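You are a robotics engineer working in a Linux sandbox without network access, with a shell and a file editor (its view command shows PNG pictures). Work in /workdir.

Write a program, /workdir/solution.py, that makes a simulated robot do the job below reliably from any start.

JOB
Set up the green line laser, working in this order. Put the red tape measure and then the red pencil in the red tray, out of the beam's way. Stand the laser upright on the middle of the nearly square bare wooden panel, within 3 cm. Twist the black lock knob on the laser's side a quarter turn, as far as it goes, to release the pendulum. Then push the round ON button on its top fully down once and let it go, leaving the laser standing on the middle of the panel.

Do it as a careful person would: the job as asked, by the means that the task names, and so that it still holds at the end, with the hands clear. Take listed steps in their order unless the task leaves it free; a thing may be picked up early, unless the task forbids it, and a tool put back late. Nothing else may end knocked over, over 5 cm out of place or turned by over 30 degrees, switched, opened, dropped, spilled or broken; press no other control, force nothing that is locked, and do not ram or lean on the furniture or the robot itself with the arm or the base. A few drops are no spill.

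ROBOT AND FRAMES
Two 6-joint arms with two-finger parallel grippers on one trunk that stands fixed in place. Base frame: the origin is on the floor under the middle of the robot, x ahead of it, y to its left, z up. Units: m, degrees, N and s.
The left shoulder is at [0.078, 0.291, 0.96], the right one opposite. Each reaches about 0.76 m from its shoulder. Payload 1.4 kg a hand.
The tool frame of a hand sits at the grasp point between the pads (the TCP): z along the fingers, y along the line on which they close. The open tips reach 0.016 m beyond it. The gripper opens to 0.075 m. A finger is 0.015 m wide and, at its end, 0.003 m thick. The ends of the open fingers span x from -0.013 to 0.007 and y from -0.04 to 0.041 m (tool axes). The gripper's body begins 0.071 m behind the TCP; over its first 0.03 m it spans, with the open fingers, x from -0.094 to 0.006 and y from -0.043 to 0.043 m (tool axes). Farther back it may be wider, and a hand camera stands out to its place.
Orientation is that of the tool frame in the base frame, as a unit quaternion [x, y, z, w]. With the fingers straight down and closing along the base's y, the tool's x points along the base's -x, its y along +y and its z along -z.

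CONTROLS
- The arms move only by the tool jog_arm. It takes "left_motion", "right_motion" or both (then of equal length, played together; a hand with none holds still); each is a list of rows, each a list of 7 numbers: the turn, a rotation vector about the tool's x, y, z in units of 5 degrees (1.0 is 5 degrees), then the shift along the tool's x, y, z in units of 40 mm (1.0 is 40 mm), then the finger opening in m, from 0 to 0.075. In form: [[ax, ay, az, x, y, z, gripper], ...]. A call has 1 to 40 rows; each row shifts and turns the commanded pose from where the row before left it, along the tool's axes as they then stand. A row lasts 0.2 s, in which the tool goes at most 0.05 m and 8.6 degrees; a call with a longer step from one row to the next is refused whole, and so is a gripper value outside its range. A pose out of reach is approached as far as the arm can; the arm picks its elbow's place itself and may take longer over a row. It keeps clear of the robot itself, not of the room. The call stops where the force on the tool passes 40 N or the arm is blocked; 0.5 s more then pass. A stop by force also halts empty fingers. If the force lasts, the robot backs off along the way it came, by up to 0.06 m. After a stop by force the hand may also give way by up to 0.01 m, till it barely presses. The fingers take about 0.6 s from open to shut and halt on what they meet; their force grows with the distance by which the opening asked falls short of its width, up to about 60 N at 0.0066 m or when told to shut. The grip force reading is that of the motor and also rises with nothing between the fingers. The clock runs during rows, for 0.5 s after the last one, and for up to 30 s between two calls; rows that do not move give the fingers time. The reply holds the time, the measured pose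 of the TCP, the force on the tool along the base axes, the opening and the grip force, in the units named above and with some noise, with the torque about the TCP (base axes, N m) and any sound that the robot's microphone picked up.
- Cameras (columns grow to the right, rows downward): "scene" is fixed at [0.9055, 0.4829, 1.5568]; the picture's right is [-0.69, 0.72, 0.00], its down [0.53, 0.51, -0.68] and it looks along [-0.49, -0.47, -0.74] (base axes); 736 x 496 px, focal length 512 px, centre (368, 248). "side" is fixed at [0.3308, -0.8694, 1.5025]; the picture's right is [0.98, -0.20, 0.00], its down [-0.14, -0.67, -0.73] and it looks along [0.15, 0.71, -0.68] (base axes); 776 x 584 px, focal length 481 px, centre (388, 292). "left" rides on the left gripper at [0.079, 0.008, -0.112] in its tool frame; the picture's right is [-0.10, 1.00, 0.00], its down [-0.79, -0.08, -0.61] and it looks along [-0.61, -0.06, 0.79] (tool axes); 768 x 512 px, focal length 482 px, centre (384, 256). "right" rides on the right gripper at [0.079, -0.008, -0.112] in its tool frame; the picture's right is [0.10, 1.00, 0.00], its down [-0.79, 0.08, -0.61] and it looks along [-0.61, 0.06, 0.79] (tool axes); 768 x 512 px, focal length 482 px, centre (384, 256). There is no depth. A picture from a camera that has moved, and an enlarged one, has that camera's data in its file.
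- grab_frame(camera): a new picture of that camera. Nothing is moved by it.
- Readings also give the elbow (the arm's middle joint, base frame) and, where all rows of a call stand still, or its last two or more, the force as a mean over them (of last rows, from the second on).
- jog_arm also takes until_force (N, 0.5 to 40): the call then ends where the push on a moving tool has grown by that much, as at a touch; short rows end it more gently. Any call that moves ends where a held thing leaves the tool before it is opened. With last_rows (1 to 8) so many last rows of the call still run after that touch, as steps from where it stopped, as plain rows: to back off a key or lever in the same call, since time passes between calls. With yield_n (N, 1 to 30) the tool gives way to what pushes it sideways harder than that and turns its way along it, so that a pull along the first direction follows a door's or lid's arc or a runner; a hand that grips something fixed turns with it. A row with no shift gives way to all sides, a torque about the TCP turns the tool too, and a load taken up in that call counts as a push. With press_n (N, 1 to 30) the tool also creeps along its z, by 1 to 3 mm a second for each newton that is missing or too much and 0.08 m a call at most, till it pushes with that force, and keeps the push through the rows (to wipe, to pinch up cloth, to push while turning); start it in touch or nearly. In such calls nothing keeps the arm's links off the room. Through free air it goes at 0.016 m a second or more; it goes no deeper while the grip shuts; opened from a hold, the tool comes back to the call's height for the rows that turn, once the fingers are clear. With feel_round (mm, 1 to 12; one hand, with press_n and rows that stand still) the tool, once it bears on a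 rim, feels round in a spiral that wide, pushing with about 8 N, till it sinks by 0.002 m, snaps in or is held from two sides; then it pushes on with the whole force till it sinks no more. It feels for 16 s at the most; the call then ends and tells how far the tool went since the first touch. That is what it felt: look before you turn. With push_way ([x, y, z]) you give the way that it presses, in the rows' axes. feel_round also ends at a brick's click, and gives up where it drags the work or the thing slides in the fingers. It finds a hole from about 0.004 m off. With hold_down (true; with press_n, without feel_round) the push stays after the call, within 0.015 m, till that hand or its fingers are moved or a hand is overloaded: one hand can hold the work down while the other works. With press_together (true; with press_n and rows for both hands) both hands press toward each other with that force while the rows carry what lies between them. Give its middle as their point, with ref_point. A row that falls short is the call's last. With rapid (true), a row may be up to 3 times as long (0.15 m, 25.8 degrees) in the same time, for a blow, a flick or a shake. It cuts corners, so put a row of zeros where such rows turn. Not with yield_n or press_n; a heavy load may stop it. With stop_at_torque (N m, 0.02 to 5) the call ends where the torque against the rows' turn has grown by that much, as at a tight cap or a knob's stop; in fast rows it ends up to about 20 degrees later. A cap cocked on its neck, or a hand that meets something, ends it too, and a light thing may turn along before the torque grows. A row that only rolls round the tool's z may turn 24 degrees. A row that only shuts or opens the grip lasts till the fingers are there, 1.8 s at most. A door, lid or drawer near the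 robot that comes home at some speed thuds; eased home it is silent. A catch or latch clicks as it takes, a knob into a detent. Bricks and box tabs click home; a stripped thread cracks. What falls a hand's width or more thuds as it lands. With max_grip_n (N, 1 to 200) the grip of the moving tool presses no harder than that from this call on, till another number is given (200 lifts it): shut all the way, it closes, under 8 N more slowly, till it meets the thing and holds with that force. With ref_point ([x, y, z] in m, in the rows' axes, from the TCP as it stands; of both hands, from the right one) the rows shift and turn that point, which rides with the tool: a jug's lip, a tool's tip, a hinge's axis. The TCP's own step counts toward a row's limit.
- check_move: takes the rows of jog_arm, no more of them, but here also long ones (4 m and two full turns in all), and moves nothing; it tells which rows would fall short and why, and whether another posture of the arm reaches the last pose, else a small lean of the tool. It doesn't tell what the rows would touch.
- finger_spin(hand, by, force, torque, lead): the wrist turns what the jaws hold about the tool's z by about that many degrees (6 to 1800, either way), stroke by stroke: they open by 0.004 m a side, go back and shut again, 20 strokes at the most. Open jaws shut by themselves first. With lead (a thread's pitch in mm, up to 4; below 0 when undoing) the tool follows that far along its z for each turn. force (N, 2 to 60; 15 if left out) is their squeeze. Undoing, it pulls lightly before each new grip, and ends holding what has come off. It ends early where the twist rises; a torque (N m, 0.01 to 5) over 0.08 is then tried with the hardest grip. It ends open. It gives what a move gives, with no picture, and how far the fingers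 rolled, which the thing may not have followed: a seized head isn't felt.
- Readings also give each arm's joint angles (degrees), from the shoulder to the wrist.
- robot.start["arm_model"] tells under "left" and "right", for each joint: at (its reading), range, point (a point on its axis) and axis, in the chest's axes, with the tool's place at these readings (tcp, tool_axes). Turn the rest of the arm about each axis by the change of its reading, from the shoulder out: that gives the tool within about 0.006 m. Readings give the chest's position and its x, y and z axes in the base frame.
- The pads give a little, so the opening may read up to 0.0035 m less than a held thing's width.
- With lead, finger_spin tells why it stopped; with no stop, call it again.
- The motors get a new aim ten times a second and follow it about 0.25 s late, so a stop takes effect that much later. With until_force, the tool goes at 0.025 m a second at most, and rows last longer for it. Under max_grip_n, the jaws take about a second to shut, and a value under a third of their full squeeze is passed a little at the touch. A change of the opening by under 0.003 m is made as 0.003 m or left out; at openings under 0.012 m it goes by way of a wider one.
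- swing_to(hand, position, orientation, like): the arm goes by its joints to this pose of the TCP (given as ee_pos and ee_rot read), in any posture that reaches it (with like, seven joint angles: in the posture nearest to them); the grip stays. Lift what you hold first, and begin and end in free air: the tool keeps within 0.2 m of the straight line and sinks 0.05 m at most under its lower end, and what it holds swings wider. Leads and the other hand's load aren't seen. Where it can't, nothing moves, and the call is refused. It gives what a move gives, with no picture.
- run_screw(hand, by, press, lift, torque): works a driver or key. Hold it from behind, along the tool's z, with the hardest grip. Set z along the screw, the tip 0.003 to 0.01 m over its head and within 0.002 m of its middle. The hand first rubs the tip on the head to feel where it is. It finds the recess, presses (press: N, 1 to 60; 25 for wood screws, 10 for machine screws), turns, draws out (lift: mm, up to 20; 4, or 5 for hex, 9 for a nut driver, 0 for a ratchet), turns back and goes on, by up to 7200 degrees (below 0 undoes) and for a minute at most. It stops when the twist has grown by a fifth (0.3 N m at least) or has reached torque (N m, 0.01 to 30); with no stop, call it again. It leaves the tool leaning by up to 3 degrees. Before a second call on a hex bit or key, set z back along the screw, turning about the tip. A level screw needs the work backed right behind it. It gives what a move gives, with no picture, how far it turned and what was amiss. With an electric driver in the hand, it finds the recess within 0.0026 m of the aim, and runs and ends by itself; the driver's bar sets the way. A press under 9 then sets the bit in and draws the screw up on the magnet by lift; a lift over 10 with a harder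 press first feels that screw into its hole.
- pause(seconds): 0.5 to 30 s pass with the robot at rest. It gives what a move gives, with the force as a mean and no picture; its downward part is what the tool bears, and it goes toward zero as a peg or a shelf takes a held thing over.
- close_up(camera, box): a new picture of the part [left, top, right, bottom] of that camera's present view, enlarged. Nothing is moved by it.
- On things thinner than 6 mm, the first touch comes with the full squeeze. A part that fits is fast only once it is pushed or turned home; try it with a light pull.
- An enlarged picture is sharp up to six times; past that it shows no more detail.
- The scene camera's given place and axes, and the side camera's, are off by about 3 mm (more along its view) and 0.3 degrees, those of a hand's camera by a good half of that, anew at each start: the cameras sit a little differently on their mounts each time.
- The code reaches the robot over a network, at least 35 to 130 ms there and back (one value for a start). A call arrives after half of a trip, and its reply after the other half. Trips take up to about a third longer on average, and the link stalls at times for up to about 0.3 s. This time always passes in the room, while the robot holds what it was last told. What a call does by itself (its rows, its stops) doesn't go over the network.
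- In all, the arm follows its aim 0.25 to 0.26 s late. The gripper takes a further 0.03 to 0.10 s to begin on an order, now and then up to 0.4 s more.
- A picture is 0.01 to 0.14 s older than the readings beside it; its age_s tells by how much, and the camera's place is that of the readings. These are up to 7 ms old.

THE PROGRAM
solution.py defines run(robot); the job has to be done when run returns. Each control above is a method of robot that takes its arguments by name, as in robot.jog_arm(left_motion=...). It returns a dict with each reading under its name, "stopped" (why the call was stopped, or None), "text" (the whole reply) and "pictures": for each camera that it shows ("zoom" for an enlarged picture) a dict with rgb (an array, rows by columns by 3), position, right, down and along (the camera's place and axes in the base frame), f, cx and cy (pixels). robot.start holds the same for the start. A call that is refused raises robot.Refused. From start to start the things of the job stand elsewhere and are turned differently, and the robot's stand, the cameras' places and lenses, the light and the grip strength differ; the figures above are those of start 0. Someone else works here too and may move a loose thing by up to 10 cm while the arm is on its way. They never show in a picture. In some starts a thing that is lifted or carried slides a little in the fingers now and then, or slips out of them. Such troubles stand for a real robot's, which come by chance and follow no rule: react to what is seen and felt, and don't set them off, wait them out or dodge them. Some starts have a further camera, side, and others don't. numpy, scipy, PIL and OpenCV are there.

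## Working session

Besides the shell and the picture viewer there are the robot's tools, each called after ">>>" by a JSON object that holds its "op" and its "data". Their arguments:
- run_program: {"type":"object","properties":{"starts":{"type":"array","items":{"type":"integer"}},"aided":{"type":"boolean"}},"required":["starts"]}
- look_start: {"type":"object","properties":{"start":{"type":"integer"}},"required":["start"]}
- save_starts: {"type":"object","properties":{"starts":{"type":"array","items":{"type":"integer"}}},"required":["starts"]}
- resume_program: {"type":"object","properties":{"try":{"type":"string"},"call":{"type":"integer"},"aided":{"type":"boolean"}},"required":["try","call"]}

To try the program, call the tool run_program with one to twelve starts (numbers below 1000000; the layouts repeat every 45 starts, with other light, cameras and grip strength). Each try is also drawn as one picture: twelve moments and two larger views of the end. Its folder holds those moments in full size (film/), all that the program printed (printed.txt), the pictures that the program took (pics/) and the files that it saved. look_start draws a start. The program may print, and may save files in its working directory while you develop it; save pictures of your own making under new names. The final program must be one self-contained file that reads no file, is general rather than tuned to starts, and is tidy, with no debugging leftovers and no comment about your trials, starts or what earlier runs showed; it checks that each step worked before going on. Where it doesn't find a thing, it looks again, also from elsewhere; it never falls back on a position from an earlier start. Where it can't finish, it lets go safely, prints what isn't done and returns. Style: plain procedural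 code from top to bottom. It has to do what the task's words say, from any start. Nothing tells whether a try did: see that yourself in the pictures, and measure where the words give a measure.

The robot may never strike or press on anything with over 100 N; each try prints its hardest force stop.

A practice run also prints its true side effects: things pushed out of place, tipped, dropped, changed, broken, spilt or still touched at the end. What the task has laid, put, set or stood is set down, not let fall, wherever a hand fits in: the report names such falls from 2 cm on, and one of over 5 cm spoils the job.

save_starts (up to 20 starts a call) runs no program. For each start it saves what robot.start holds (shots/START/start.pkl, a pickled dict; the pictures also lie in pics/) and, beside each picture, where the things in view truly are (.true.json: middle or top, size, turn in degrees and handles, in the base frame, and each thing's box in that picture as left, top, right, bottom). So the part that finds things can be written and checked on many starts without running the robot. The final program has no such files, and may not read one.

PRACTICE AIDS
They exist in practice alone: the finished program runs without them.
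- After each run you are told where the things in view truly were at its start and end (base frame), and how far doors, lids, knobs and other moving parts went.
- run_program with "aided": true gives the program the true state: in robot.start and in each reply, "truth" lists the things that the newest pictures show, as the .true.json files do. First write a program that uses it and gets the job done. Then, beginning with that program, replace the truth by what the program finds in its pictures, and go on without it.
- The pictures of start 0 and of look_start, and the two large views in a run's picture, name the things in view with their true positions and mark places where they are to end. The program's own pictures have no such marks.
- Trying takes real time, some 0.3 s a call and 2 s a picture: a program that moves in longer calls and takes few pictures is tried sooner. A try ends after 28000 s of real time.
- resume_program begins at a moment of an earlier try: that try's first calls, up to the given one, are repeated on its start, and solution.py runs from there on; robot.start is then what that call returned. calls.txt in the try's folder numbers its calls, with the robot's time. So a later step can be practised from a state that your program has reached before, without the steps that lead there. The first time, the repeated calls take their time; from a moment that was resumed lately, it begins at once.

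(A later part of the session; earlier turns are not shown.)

>>> {"op": "run_program", "data": {"starts": [153,99,156,157,158,159,160,161]}}

```text
start 153: the program ran to its end; ended at 288 s after 208 calls; force stops 0; side effects: none; picture: runs/024_start153/film.png
truly, at the start (base frame, m): tape measure middle [0.534, -0.189, 0.737], turned -4.0 degrees; coffee pod tray middle [0.459, -0.399, 0.745], turned 14.0 degrees; carpenter's pencil middle [0.405, -0.149, 0.724], turned 34.0 degrees; line laser middle [0.393, 0.342, 0.77], turned 167.0 degrees; bare wood panel middle [0.441, 0.047, 0.729], turned 102.0 degrees; laser pendulum lock middle [0.405, 0.395, 0.778], turned to 0.0 degrees (shut 0.0, open 90.0); line laser power button middle [0.39, 0.327, 0.822], slid to -0.0 (shut 0.0, open 0.004); cordless orbital sander switch middle [0.64, 0.21, 0.786], turned to -0.0 degrees (shut 0.0, open 50.0); battery pack test button middle [0.634, -0.36, 0.738], slid to -0.0 (shut 0.0, open 0.004); battery pack middle [0.656, -0.33, 0.75], turned -90.0 degrees; battery pack release latch middle [0.652, -0.279, 0.75], turned to -0.0 degrees (shut 0.0, open 14.0); cordless orbital sander dust fan middle [0.69, 0.21, 0.742], turned to 0.0 degrees (shut 0.0, open 360.0); cordless orbital sander middle [0.721, 0.21, 0.779], turned -90.0 degrees
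truly, at the end (base frame, m): tape measure middle [0.517, -0.41, 0.741], turned -1.0 degrees; coffee pod tray middle [0.459, -0.399, 0.745], turned 14.0 degrees; carpenter's pencil middle [0.456, -0.357, 0.728], turned 29.0 degrees; line laser middle [0.443, 0.048, 0.788], turned -53.0 degrees; bare wood panel middle [0.441, 0.047, 0.729], turned 102.0 degrees; laser pendulum lock middle [0.4, 0.015, 0.796], turned to 90.0 degrees (shut 0.0, open 90.0); line laser power button middle [0.455, 0.057, 0.84], slid to -0.0 (shut 0.0, open 0.004)
truly, parts that move: laser pendulum lock turns from 0 (shut) to 90 (open) degrees: 0 at the start, 0 to 90 on the way, 90 at the end; line laser power button slides from 0 (shut) to 4 (open) mm: -0 at the start, -0 to 4 on the way, -0 at the end; cordless orbital sander switch turns from 0 (shut) to 50 (open) degrees: -0 at the start, -0 to -0 on the way, -0 at the end; battery pack test button slides from 0 (shut) to 4 (open) mm: -0 at the start, -0 to -0 on the way, -0 at the end; battery pack release latch turns from 0 (shut) to 14 (open) degrees: -0 at the start, -0 to -0 on the way, -0 at the end; cordless orbital sander dust fan turns from 0 (shut) to 360 (open) degrees: 0 at the start, 0 to 0 on the way, 0 at the end; drywall screw slides from 0 (shut) to 21 (open) mm: 0 at the start, 0 to 21 on the way, 21 at the end; cordless drill driver trigger slides from 0 (shut) to 8 (open) mm: -0 at the start, -0 to -0 on the way, -0 at the end

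start 99: the program ran to its end; ended at 325 s after 237 calls; force stops 0; side effects: none; picture: runs/024_start99/film.png
truly, at the start (base frame, m): tape measure middle [0.414, -0.284, 0.737], turned 72.0 degrees; coffee pod tray middle [0.468, -0.53, 0.745], turned -82.0 degrees; carpenter's pencil middle [0.535, -0.265, 0.724], turned 54.0 degrees; line laser middle [0.53, 0.275, 0.77], turned 132.0 degrees; bare wood panel middle [0.538, -0.054, 0.729], turned -6.0 degrees; laser pendulum lock middle [0.57, 0.311, 0.778], turned to 0.0 degrees (shut 0.0, open 90.0); line laser power button middle [0.519, 0.265, 0.822], slid to -0.0 (shut 0.0, open 0.004); cordless orbital sander switch middle [0.69, 0.11, 0.786], turned to -0.0 degrees (shut 0.0, open 50.0)
truly, at the end (base frame, m): tape measure middle [0.442, -0.571, 0.741], turned 84.0 degrees; coffee pod tray middle [0.468, -0.53, 0.745], turned -82.0 degrees; carpenter's pencil middle [0.504, -0.534, 0.728], turned -82.0 degrees; line laser middle [0.537, -0.059, 0.788], turned -121.0 degrees; bare wood panel middle [0.538, -0.054, 0.729], turned -6.0 degrees; laser pendulum lock middle [0.49, -0.031, 0.796], turned to 90.0 degrees (shut 0.0, open 90.0); line laser power button middle [0.55, -0.066, 0.84], slid to -0.0 (shut 0.0, open 0.004)
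truly, parts that move: laser pendulum lock turns from 0 (shut) to 90 (open) degrees: 0 at the start, 0 to 90 on the way, 90 at the end; line laser power button slides from 0 (shut) to 4 (open) mm: -0 at the start, -0 to 4 on the way, -0 at the end; cordless orbital sander switch turns from 0 (shut) to 50 (open) degrees: -0 at the start, -0 to -0 on the way, -0 at the end; cordless orbital sander dust fan turns from 0 (shut) to 360 (open) degrees: 0 at the start, 0 to 0 on the way, 0 at the end; drywall screw slides from 0 (shut) to 21 (open) mm: 0 at the start, 0 to 21 on the way, 21 at the end; battery pack test button slides from 0 (shut) to 4 (open) mm: -0 at the start, -0 to -0 on the way, -0 at the end; battery pack release latch turns from 0 (shut) to 14 (open) degrees: -0 at the start, -0 to -0 on the way, -0 at the end; cordless drill driver trigger slides from 0 (shut) to 8 (open) mm: -0 at the start, -0 to -0 on the way, -0 at the end

start 156: the program ran to its end; ended at 275 s after 198 calls; force stops 0; side effects: none; picture: runs/024_start156/film.png
truly, at the start (base frame, m): tape measure middle [0.394, -0.222, 0.737], turned 101.0 degrees; coffee pod tray middle [0.465, -0.446, 0.745], turned -164.0 degrees; carpenter's pencil middle [0.508, -0.126, 0.724], turned 11.0 degrees; line laser middle [0.399, 0.247, 0.77], turned 169.0 degrees; bare wood panel middle [0.476, 0.035, 0.729], turned -96.0 degrees; laser pendulum lock middle [0.41, 0.3, 0.778], turned to 0.0 degrees (shut 0.0, open 90.0); line laser power button middle [0.396, 0.232, 0.822], slid to -0.0 (shut 0.0, open 0.004); cordless orbital sander switch middle [0.64, 0.16, 0.786], turned to -0.0 degrees (shut 0.0, open 50.0)
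truly, at the end (base frame, m): tape measure middle [0.533, -0.448, 0.741], turned 92.0 degrees; coffee pod tray middle [0.465, -0.446, 0.745], turned -164.0 degrees; carpenter's pencil middle [0.448, -0.446, 0.728], turned 62.0 degrees; line laser middle [0.471, 0.04, 0.788], turned -122.0 degrees; bare wood panel middle [0.476, 0.035, 0.729], turned -96.0 degrees; laser pendulum lock middle [0.425, 0.068, 0.796], turned to 90.0 degrees (shut 0.0, open 90.0); line laser power button middle [0.484, 0.032, 0.84], slid to -0.0 (shut 0.0, open 0.004)
truly, parts that move: laser pendulum lock turns from 0 (shut) to 90 (open) degrees: 0 at the start, 0 to 90 on the way, 90 at the end; line laser power button slides from 0 (shut) to 4 (open) mm: -0 at the start, -0 to 4 on the way, -0 at the end; cordless orbital sander switch turns from 0 (shut) to 50 (open) degrees: -0 at the start, -0 to -0 on the way, -0 at the end; cordless orbital sander dust fan turns from 0 (shut) to 360 (open) degrees: 0 at the start, 0 to 0 on the way, 0 at the end; drywall screw slides from 0 (shut) to 21 (open) mm: 0 at the start, 0 to 21 on the way, 21 at the end; battery pack test button slides from 0 (shut) to 4 (open) mm: -0 at the start, -0 to -0 on the way, -0 at the end; battery pack release latch turns from 0 (shut) to 14 (open) degrees: -0 at the start, -0 to -0 on the way, -0 at the end; cordless drill driver trigger slides from 0 (shut) to 8 (open) mm: -0 at the start, -0 to -0 on the way, -0 at the end

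start 157: the program ran to its end; ended at 280 s after 199 calls; force stops 0; side effects: none; picture: runs/024_start157/film.png
truly, at the start (base frame, m): tape measure middle [0.566, -0.176, 0.737], turned 52.0 degrees; coffee pod tray middle [0.56, -0.437, 0.745], turned -98.0 degrees; carpenter's pencil middle [0.568, -0.09, 0.724], turned -180.0 degrees; line laser middle [0.483, 0.24, 0.77], turned -69.0 degrees; bare wood panel middle [0.54, 0.04, 0.729], turned 78.0 degrees; laser pendulum lock middle [0.432, 0.221, 0.778], turned to 0.0 degrees (shut 0.0, open 90.0); line laser power button middle [0.497, 0.245, 0.822], slid to -0.0 (shut 0.0, open 0.004)
truly, at the end (base frame, m): tape measure middle [0.527, -0.472, 0.741], turned 81.0 degrees; coffee pod tray middle [0.56, -0.437, 0.745], turned -98.0 degrees; carpenter's pencil middle [0.584, -0.408, 0.728], turned 111.0 degrees; line laser middle [0.54, 0.042, 0.788], turned -121.0 degrees; bare wood panel middle [0.54, 0.04, 0.729], turned 78.0 degrees; laser pendulum lock middle [0.494, 0.07, 0.796], turned to 90.0 degrees (shut 0.0, open 90.0); line laser power button middle [0.553, 0.034, 0.84], slid to -0.0 (shut 0.0, open 0.004)
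truly, parts that move: laser pendulum lock turns from 0 (shut) to 90 (open) degrees: 0 at the start, 0 to 90 on the way, 90 at the end; line laser power button slides from 0 (shut) to 4 (open) mm: -0 at the start, -0 to 4 on the way, -0 at the end; cordless orbital sander switch turns from 0 (shut) to 50 (open) degrees: -0 at the start, -0 to -0 on the way, -0 at the end; drywall screw slides from 0 (shut) to 21 (open) mm: 0 at the start, 0 to 21 on the way, 0 at the end; cordless orbital sander dust fan turns from 0 (shut) to 360 (open) degrees: 0 at the start, 0 to 0 on the way, 0 at the end; battery pack test button slides from 0 (shut) to 4 (open) mm: -0 at the start, -0 to -0 on the way, -0 at the end; battery pack release latch turns from 0 (shut) to 14 (open) degrees: -0 at the start, -0 to -0 on the way, -0 at the end; cordless drill driver trigger slides from 0 (shut) to 8 (open) mm: -0 at the start, -0 to -0 on the way, -0 at the end

start 158: the program ran to its end; ended at 240 s after 173 calls; force stops 0; side effects: none; picture: runs/024_start158/film.png
truly, at the start (base frame, m): tape measure middle [0.518, -0.325, 0.737], turned -104.0 degrees; coffee pod tray middle [0.508, -0.552, 0.745], turned -154.0 degrees; carpenter's pencil middle [0.526, -0.2, 0.724], turned 178.0 degrees; line laser middle [0.46, 0.212, 0.77], turned -29.0 degrees; bare wood panel middle [0.456, -0.041, 0.729], turned -1.0 degrees; laser pendulum lock middle [0.434, 0.164, 0.778], turned to 0.0 degrees (shut 0.0, open 90.0); line laser power button middle [0.467, 0.225, 0.822], slid to -0.0 (shut 0.0, open 0.004)
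truly, at the end (base frame, m): tape measure middle [0.561, -0.566, 0.741], turned -109.0 degrees; coffee pod tray middle [0.508, -0.552, 0.745], turned -154.0 degrees; carpenter's pencil middle [0.485, -0.525, 0.728], turned -154.0 degrees; line laser middle [0.458, -0.039, 0.788], turned -136.0 degrees; bare wood panel middle [0.456, -0.041, 0.729], turned -1.0 degrees; laser pendulum lock middle [0.42, 0.0, 0.796], turned to 90.0 degrees (shut 0.0, open 90.0); line laser power button middle [0.468, -0.05, 0.84], slid to -0.0 (shut 0.0, open 0.004)
truly, parts that move: laser pendulum lock turns from 0 (shut) to 90 (open) degrees: 0 at the start, 0 to 90 on the way, 90 at the end; line laser power button slides from 0 (shut) to 4 (open) mm: -0 at the start, -0 to 4 on the way, -0 at the end; cordless orbital sander switch turns from 0 (shut) to 50 (open) degrees: -0 at the start, -0 to -0 on the way, -0 at the end; cordless orbital sander dust fan turns from 0 (shut) to 360 (open) degrees: 0 at the start, 0 to 0 on the way, 0 at the end; drywall screw slides from 0 (shut) to 21 (open) mm: 0 at the start, 0 to 0 on the way, 0 at the end; battery pack test button slides from 0 (shut) to 4 (open) mm: -0 at the start, -0 to -0 on the way, -0 at the end; battery pack release latch turns from 0 (shut) to 14 (open) degrees: -0 at the start, -0 to -0 on the way, -0 at the end; cordless drill driver trigger slides from 0 (shut) to 8 (open) mm: -0 at the start, -0 to -0 on the way, -0 at the end

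start 159: the program ran to its end; ended at 237 s after 170 calls; force stops 0; side effects: none; picture: runs/024_start159/film.png
truly, at the start (base frame, m): tape measure middle [0.577, -0.168, 0.737], turned 32.0 degrees; coffee pod tray middle [0.494, -0.425, 0.745], turned -52.0 degrees; carpenter's pencil middle [0.452, -0.028, 0.724], turned -10.0 degrees; line laser middle [0.437, 0.394, 0.77], turned 70.0 degrees; bare wood panel middle [0.497, 0.131, 0.729], turned -81.0 degrees; laser pendulum lock middle [0.488, 0.375, 0.778], turned to 0.0 degrees (shut 0.0, open 90.0); line laser power button middle [0.423, 0.399, 0.822], slid to -0.0 (shut 0.0, open 0.004); cordless orbital sander switch middle [0.69, 0.26, 0.786], turned to -0.0 degrees (shut 0.0, open 50.0)
truly, at the end (base frame, m): tape measure middle [0.551, -0.435, 0.741], turned 8.0 degrees; coffee pod tray middle [0.494, -0.425, 0.745], turned -52.0 degrees; carpenter's pencil middle [0.474, -0.454, 0.728], turned -68.0 degrees; line laser middle [0.498, 0.133, 0.788], turned -31.0 degrees; bare wood panel middle [0.497, 0.131, 0.729], turned -81.0 degrees; laser pendulum lock middle [0.47, 0.087, 0.796], turned to 90.0 degrees (shut 0.0, open 90.0); line laser power button middle [0.506, 0.146, 0.84], slid to -0.0 (shut 0.0, open 0.004)
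truly, parts that move: laser pendulum lock turns from 0 (shut) to 90 (open) degrees: 0 at the start, 0 to 90 on the way, 90 at the end; line laser power button slides from 0 (shut) to 4 (open) mm: -0 at the start, -0 to 4 on the way, -0 at the end; cordless orbital sander switch turns from 0 (shut) to 50 (open) degrees: -0 at the start, -0 to -0 on the way, -0 at the end; cordless orbital sander dust fan turns from 0 (shut) to 360 (open) degrees: 0 at the start, 0 to 0 on the way, 0 at the end; drywall screw slides from 0 (shut) to 21 (open) mm: 0 at the start, 0 to 21 on the way, 0 at the end; battery pack test button slides from 0 (shut) to 4 (open) mm: -0 at the start, -0 to -0 on the way, -0 at the end; battery pack release latch turns from 0 (shut) to 14 (open) degrees: -0 at the start, -0 to -0 on the way, -0 at the end; cordless drill driver trigger slides from 0 (shut) to 8 (open) mm: -0 at the start, -0 to -0 on the way, -0 at the end

start 160: the program ran to its end; ended at 272 s after 202 calls; force stops 0; side effects: none; picture: runs/024_start160/film.png
truly, at the start (base frame, m): tape measure middle [0.599, -0.162, 0.737], turned -12.0 degrees; coffee pod tray middle [0.558, -0.387, 0.745], turned -20.0 degrees; carpenter's pencil middle [0.568, -0.09, 0.724], turned -180.0 degrees; line laser middle [0.487, 0.293, 0.77], turned 109.0 degrees; bare wood panel middle [0.537, 0.054, 0.729], turned 65.0 degrees; laser pendulum lock middle [0.538, 0.311, 0.778], turned to 0.0 degrees (shut 0.0, open 90.0); line laser power button middle [0.473, 0.288, 0.822], slid to -0.0 (shut 0.0, open 0.004)
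truly, at the end (base frame, m): tape measure middle [0.626, -0.388, 0.741], turned -5.0 degrees; coffee pod tray middle [0.558, -0.387, 0.745], turned -20.0 degrees; carpenter's pencil middle [0.532, -0.42, 0.728], turned 145.0 degrees; line laser middle [0.597, 0.077, 0.788], turned -113.0 degrees; bare wood panel middle [0.599, 0.074, 0.729], turned 66.0 degrees; laser pendulum lock middle [0.547, 0.098, 0.796], turned to 90.0 degrees (shut 0.0, open 90.0); line laser power button middle [0.611, 0.071, 0.84], slid to -0.0 (shut 0.0, open 0.004)
truly, parts that move: laser pendulum lock turns from 0 (shut) to 90 (open) degrees: 0 at the start, 0 to 90 on the way, 90 at the end; line laser power button slides from 0 (shut) to 4 (open) mm: -0 at the start, -0 to 4 on the way, -0 at the end; cordless orbital sander switch turns from 0 (shut) to 50 (open) degrees: -0 at the start, -0 to -0 on the way, -0 at the end; cordless orbital sander dust fan turns from 0 (shut) to 360 (open) degrees: 0 at the start, 0 to 0 on the way, 0 at the end; drywall screw slides from 0 (shut) to 21 (open) mm: 0 at the start, 0 to 21 on the way, 0 at the end; battery pack test button slides from 0 (shut) to 4 (open) mm: -0 at the start, -0 to -0 on the way, -0 at the end; battery pack release latch turns from 0 (shut) to 14 (open) degrees: -0 at the start, -0 to -0 on the way, -0 at the end; cordless drill driver trigger slides from 0 (shut) to 8 (open) mm: -0 at the start, -0 to -0 on the way, -0 at the end

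start 161: the program ran to its end; ended at 243 s after 177 calls; force stops 0; side effects: none; picture: runs/024_start161/film.png
truly, at the start (base frame, m): tape measure middle [0.393, -0.265, 0.737], turned -19.0 degrees; coffee pod tray middle [0.445, -0.55, 0.745], turned 43.0 degrees; carpenter's pencil middle [0.481, -0.196, 0.724], turned 180.0 degrees; line laser middle [0.406, 0.229, 0.77], turned 137.0 degrees; bare wood panel middle [0.475, -0.024, 0.729], turned -10.0 degrees; laser pendulum lock middle [0.443, 0.269, 0.778], turned to 0.0 degrees (shut 0.0, open 90.0); line laser power button middle [0.396, 0.218, 0.822], slid to -0.0 (shut 0.0, open 0.004); cordless orbital sander switch middle [0.64, 0.11, 0.786], turned to -0.0 degrees (shut 0.0, open 50.0); battery pack test button middle [0.634, -0.46, 0.738], slid to -0.0 (shut 0.0, open 0.004)
truly, at the end (base frame, m): tape measure middle [0.502, -0.554, 0.741], turned -17.0 degrees; coffee pod tray middle [0.444, -0.55, 0.745], turned 42.0 degrees; carpenter's pencil middle [0.414, -0.54, 0.728], turned -137.0 degrees; line laser middle [0.475, -0.022, 0.788], turned -158.0 degrees; bare wood panel middle [0.475, -0.024, 0.729], turned -10.0 degrees; laser pendulum lock middle [0.455, 0.029, 0.796], turned to 90.0 degrees (shut 0.0, open 90.0); line laser power button middle [0.481, -0.036, 0.84], slid to -0.0 (shut 0.0, open 0.004)
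truly, parts that move: laser pendulum lock turns from 0 (shut) to 90 (open) degrees: 0 at the start, 0 to 90 on the way, 90 at the end; line laser power button slides from 0 (shut) to 4 (open) mm: -0 at the start, -0 to 4 on the way, -0 at the end; cordless orbital sander switch turns from 0 (shut) to 50 (open) degrees: -0 at the start, -0 to -0 on the way, -0 at the end; battery pack test button slides from 0 (shut) to 4 (open) mm: -0 at the start, -0 to -0 on the way, -0 at the end; cordless orbital sander dust fan turns from 0 (shut) to 360 (open) degrees: 0 at the start, 0 to 0 on the way, 0 at the end; drywall screw slides from 0 (shut) to 21 (open) mm: 0 at the start, 0 to 21 on the way, 0 at the end; battery pack release latch turns from 0 (shut) to 14 (open) degrees: -0 at the start, -0 to -0 on the way, -0 at the end; cordless drill driver trigger slides from 0 (shut) to 8 (open) mm: -0 at the start, -0 to -0 on the way, -0 at the end
```

```bash
cd /workdir/dev; python an.py 24
```

```text
== 024_start153
   [47] confirm tape f482 0.0 [0. 0. 0. 0.] [ 0.5257 -0.198 ] 0.72 -4.6
   [49] failure noted
   [51] confirm tape f3137 0.0 [-0. -0. 0. 0.] [ 0.5257 -0.198 ] 0.72 -4.6
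   [119] hold 0.65 [ -0.2 -13.4 9.1 -11.1 1.2 0.8] 0.0698
   [124] hold 0.73 [-1.3 5.1 -5.7 1.9 0.3 -0.3] 0.0698
   [126] STOP None True [-3.6, 2.3, -3.7] [-23. 65. 46. 84. -3. 8.]
   [126] failure noted
   [133] STOP None True [-6.6, 2.7, -0.2] [-23. 54. 56. 87. 4. -30.]
   [171] miss [10.8 9.2 -6.6 0.2 -0.3 0.7] 37
   tar0.6/0.1 tar0.7/0.2 per0.8/0.5 r1.00 c304 lal2.0/0.5 c166 lal1.3/0.3 c4 twr0.6 -45 45 c7 prl0.3 pT/-3.0 p1/-3.3 c7
== 024_start156
   [148] width fin 0.0 [ 1.8 1.4 -1.1]
   [149] pinch failed [ 1.6 1.5 -1.2]
   [151] failure noted
   side tar0.7/0.2 per0.5/0.2 r1.00 c225 lal0.9/0.3 c3 twl0.6 -45 c3 twl0.9 -45 45 c6 prl0.6 pT/-2.3 p1/-2.6 c6
== 024_start157
   [14] confirm tray f487 0.97 [-4.2 11.8 0. -0. ] [ 0.5602 -0.4308] 0.7241 81.6
   [55] STOP stopped in row 8 (right hand): the held thing left the tool; the commanded pose is now the measured one False [-0.6, -0.2, -0.3] [ 19. 52. 7
   [59] confirm tape f482 0.81 [ -6.1 -2. -49.5 11. ] [ 0.5621 -0.1795] 0.723 63.1
   [61] confirm tray f2548 0.39 [-0.7 -1.3 0. -0. ] [ 0.5635 -0.4439] 0.7205 81.6
   [85] down [ 5.6 -2.1 7.1 -0.4 -1.2 -0.2] [-5.8, 1.3, 6.1] 0.0672
   [124] confirm laser f482 0.09 [ 31.9 5.7 -3.1 -15.5] [0.5167 0.2488] 0.7203 -85.1
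   [124] failure noted
   [127] confirm laser f3398 0.91 [ 55.6 -45.4 -2.5 -2.5] [0.5404 0.1978] 0.7208 -72.1
   [142] hold 0.76 [ 0.9 0.4 -4.8 0.9 -2.3 -0.4] 0.0699
   side tar0.6/0.4 tar0.5/0.4 per1.0/0.3 r1.00 c211 lal0.3/0.1 c158 lal0.4/0.2 c5 twl0.1 -45 45 c4 prl1.5 pT/-2.8 p1/-3.1 c4
== 024_start158
   tar0.7/0.2 per0.5/0.2 r1.00 c250 lal1.2/0.3 c2 twl0.4 -45 45 c2 prr0.4 pT/-3.3 p1/-3.7 c2
== 024_start159
   tar0.6/0.4 per0.7/0.2 r1.00 c269 lal1.2/0.2 c3 twr0.6 -45 45 c3 prl0.2 pT/-3.2 p1/-3.3 c3
== 024_start160
   [93] confirm panel f1626 0.99 [61.6 20.4 0. 0.6] [0.6045 0.0771] 0.7196 66.1
   [166] miss [-5.3 1.7 2.7 0.1 0.5 -0.1] 25
   [174] turned [-0.6 -6.2 3.4 -1.5 -0.2 -1. ] 0.0076 [-7.5, 4.9, 5.8] [-0.44, -0.01, -0.32]
   side tar0.6/0.2 per0.6/0.3 r1.00 c245 lal5.6/0.1 c256 lal0.9/0.5 c4 twl0.0 -45 45 c4 prl2.0 pT/-3.3 p1/-3.5 c3
== 024_start161
   [18] confirm tray f659 1.0 [ 0.8 13.1 0. 0.1] [ 0.4397 -0.5505] 0.7211 42.6
   [136] miss [-4.5 19.8 -3.2 -1.1 -0.8 1.1] 19
   [139] miss [ 4.5 13.3 2.8 0.6 0.5 -0.3] 27
   side tar0.5/0.3 per0.7/0.3 r1.00 c265 lar3.0/0.7 c7 twl1.4 -44 45 c10 prr0.5 pT/-3.7 p1/-4.2 c10
== 024_start99
   [45] confirm tape f482 0.13 [42. 20.3 0. 71.3] [ 0.4578 -0.2593] 0.7197 142.2
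   [47] failure noted
   [49] confirm tape f2115 1.0 [34.9 39. 0. 0.2] [ 0.4507 -0.2406] 0.7269 71.1
   [66] STOP stopped in row 6 (right hand): the held thing left the tool; the commanded pose is now the measured one False [0.3, 0.4, 1.3] [ 9. 31. 114. 
   [95] miss [ 3.1 5.2 -2.8 0.6 0.3 0.1] 30
   [110] width pencil 0.0109 [-2.2 -3.8 -0.1]
   [177] hold 0.88 [ 0.8 2.2 -11.1 2.3 -1.3 -0.3] 0.07
   [185] hold 0.91 [-2.6 1.1 -3. 0.7 3.3 0.9] 0.07
   tar0.3/0.2 tar0.5/0.4 tar0.5/0.3 per1.1/0.5 r1.00 c328 lal3.7/0.9 c6 lar1.0/0.6 c3 twl0.0 -45 45 c4 prr1.1 pT/-3.5 p1/-3.6 c4
```

```bash
cd /workdir/dev && ls && wc -l parts/*.py && cat build.sh && cat parts/a_base.py
```

```text
an.py
arm0.py
build.sh
cams.pkl
col.py
common.py
devtail.py
dv.sh
e1.py
e2.py
e3.py
e4.py
e5.py
e6.py
e7.py
ed.py
ex1.py
ex2.py
fing.py
fing2.py
fing_left.npy
fing_right.npy
fit1.py
fit2.py
kin.py
lag.py
lib.py
loc6.pkl
loc7_1.pkl
loc7_2.pkl
loc7_45.pkl
logwrap.py
m0.png
m12.png
m24.png
m36.png
m_1.txt
m_2.txt
m_45.txt
match.py
mv.py
o1.txt
o2.txt
o3.txt
o4.txt
ov.py
parts
parts_v11
parts_v14
parts_v15
rect.py
resume_tail.py
rp.py
rp2.py
sag.py
st.py
t1.py
t10.py
t11.py
t12.py
t13.py
t14.py
t15.py
t16.py
t17.py
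t18.py
t19.py
t2.py
t20.py
t21.py
t3.py
t4.py
t5.py
t6.py
t7.py
t8.py
t9.py
tab.py
tab2.py
tplan.py
tsee.py
z.png
   89 parts/a_base.py
  341 parts/b_see.py
   88 parts/c_cloth.py
  249 parts/d_arm.py
  206 parts/e_plan.py
  517 parts/f_steps.py
 1490 total
#!/bin/bash
cd /workdir/dev
if [ "$1" = final ]; then cat parts/*.py | grep -v '  # dev$' | sed 's/  # say$//' > ../solution.py; else cat parts/*.py devtail.py | sed 's/^\( *\)print(\(.*\))  # say$/\1_b.print(\2)/' > ../solution.py; fi
python -m py_compile ../solution.py && wc -l ../solution.py
"""Set up the line laser: clear the tape measure and the pencil into the tray, stand the laser
on the panel, free its pendulum and switch it on.

Things are found by fitting their shapes to colour outlines in the pictures. The hands' readings
are corrected by matching the bench cloth's pattern between the hand cameras and the scene camera.
Poses are 4 x 4 matrices in the base frame; a thing's origin is the middle of its foot.
Lengths are in metres, angles in degrees.
"""
from itertools import product
from types import SimpleNamespace

import cv2
import numpy as np
from scipy import ndimage
from scipy.optimize import least_squares
from scipy.spatial import cKDTree
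from scipy.spatial.transform import Rotation

HANDS = ("left", "right")
BENCH_Z = 0.72
PANEL_HEIGHT = 0.018
TRAY_FLOOR = 0.004


class GiveUp(Exception):
    """A step cannot be finished."""


# ---------------------------------------------------------------- poses

def shift(x, y, z):
    x, y, z = np.broadcast_arrays(x, y, z)
    pose = np.tile(np.eye(4), x.shape + (1, 1))
    pose[..., :3, 3] = np.stack([x, y, z], -1)
    return pose


def turn(axis, degrees):
    angle = np.radians(degrees)
    i, j = {"x": (1, 2), "y": (2, 0), "z": (0, 1)}[axis]
    pose = np.tile(np.eye(4), np.shape(angle) + (1, 1))
    pose[..., i, i] = pose[..., j, j] = np.cos(angle)
    pose[..., j, i] = np.sin(angle)
    pose[..., i, j] = -np.sin(angle)
    return pose


def standing(x, y, z, yaw):
    return shift(x, y, z) @ turn("z", yaw)


def nudged(pose, twist):
    """The pose shifted by twist[:3] and turned about its own origin by twist[3:], in base axes."""
    moved = pose.copy()
    moved[:3, 3] += twist[:3]
    moved[:3, :3] = cv2.Rodrigues(np.radians(twist[3:]))[0] @ pose[:3, :3]
    return moved


def twist_between(start, end):
    rotation = Rotation.from_matrix(end[:3, :3] @ start[:3, :3].T)
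    return np.r_[end[:3, 3] - start[:3, 3], rotation.as_rotvec(degrees=True)]


def placed(pose, points):
    return np.asarray(points) @ np.swapaxes(pose[..., :3, :3], -1, -2) + pose[..., None, :3, 3]


def yaw_of(pose):
    return np.degrees(np.arctan2(pose[..., 1, 0], pose[..., 0, 0]))


def tilt_of(pose):
    return np.degrees(np.arccos(np.clip(pose[2, 2], -1, 1)))


def first_of(entry):
    return entry[0]


def wrapped(degrees):
    return (degrees + 180) % 360 - 180


def apart(first, second):
    """Level distance between two poses."""
    return np.linalg.norm(first[..., :2, 3] - second[..., :2, 3], axis=-1)
```

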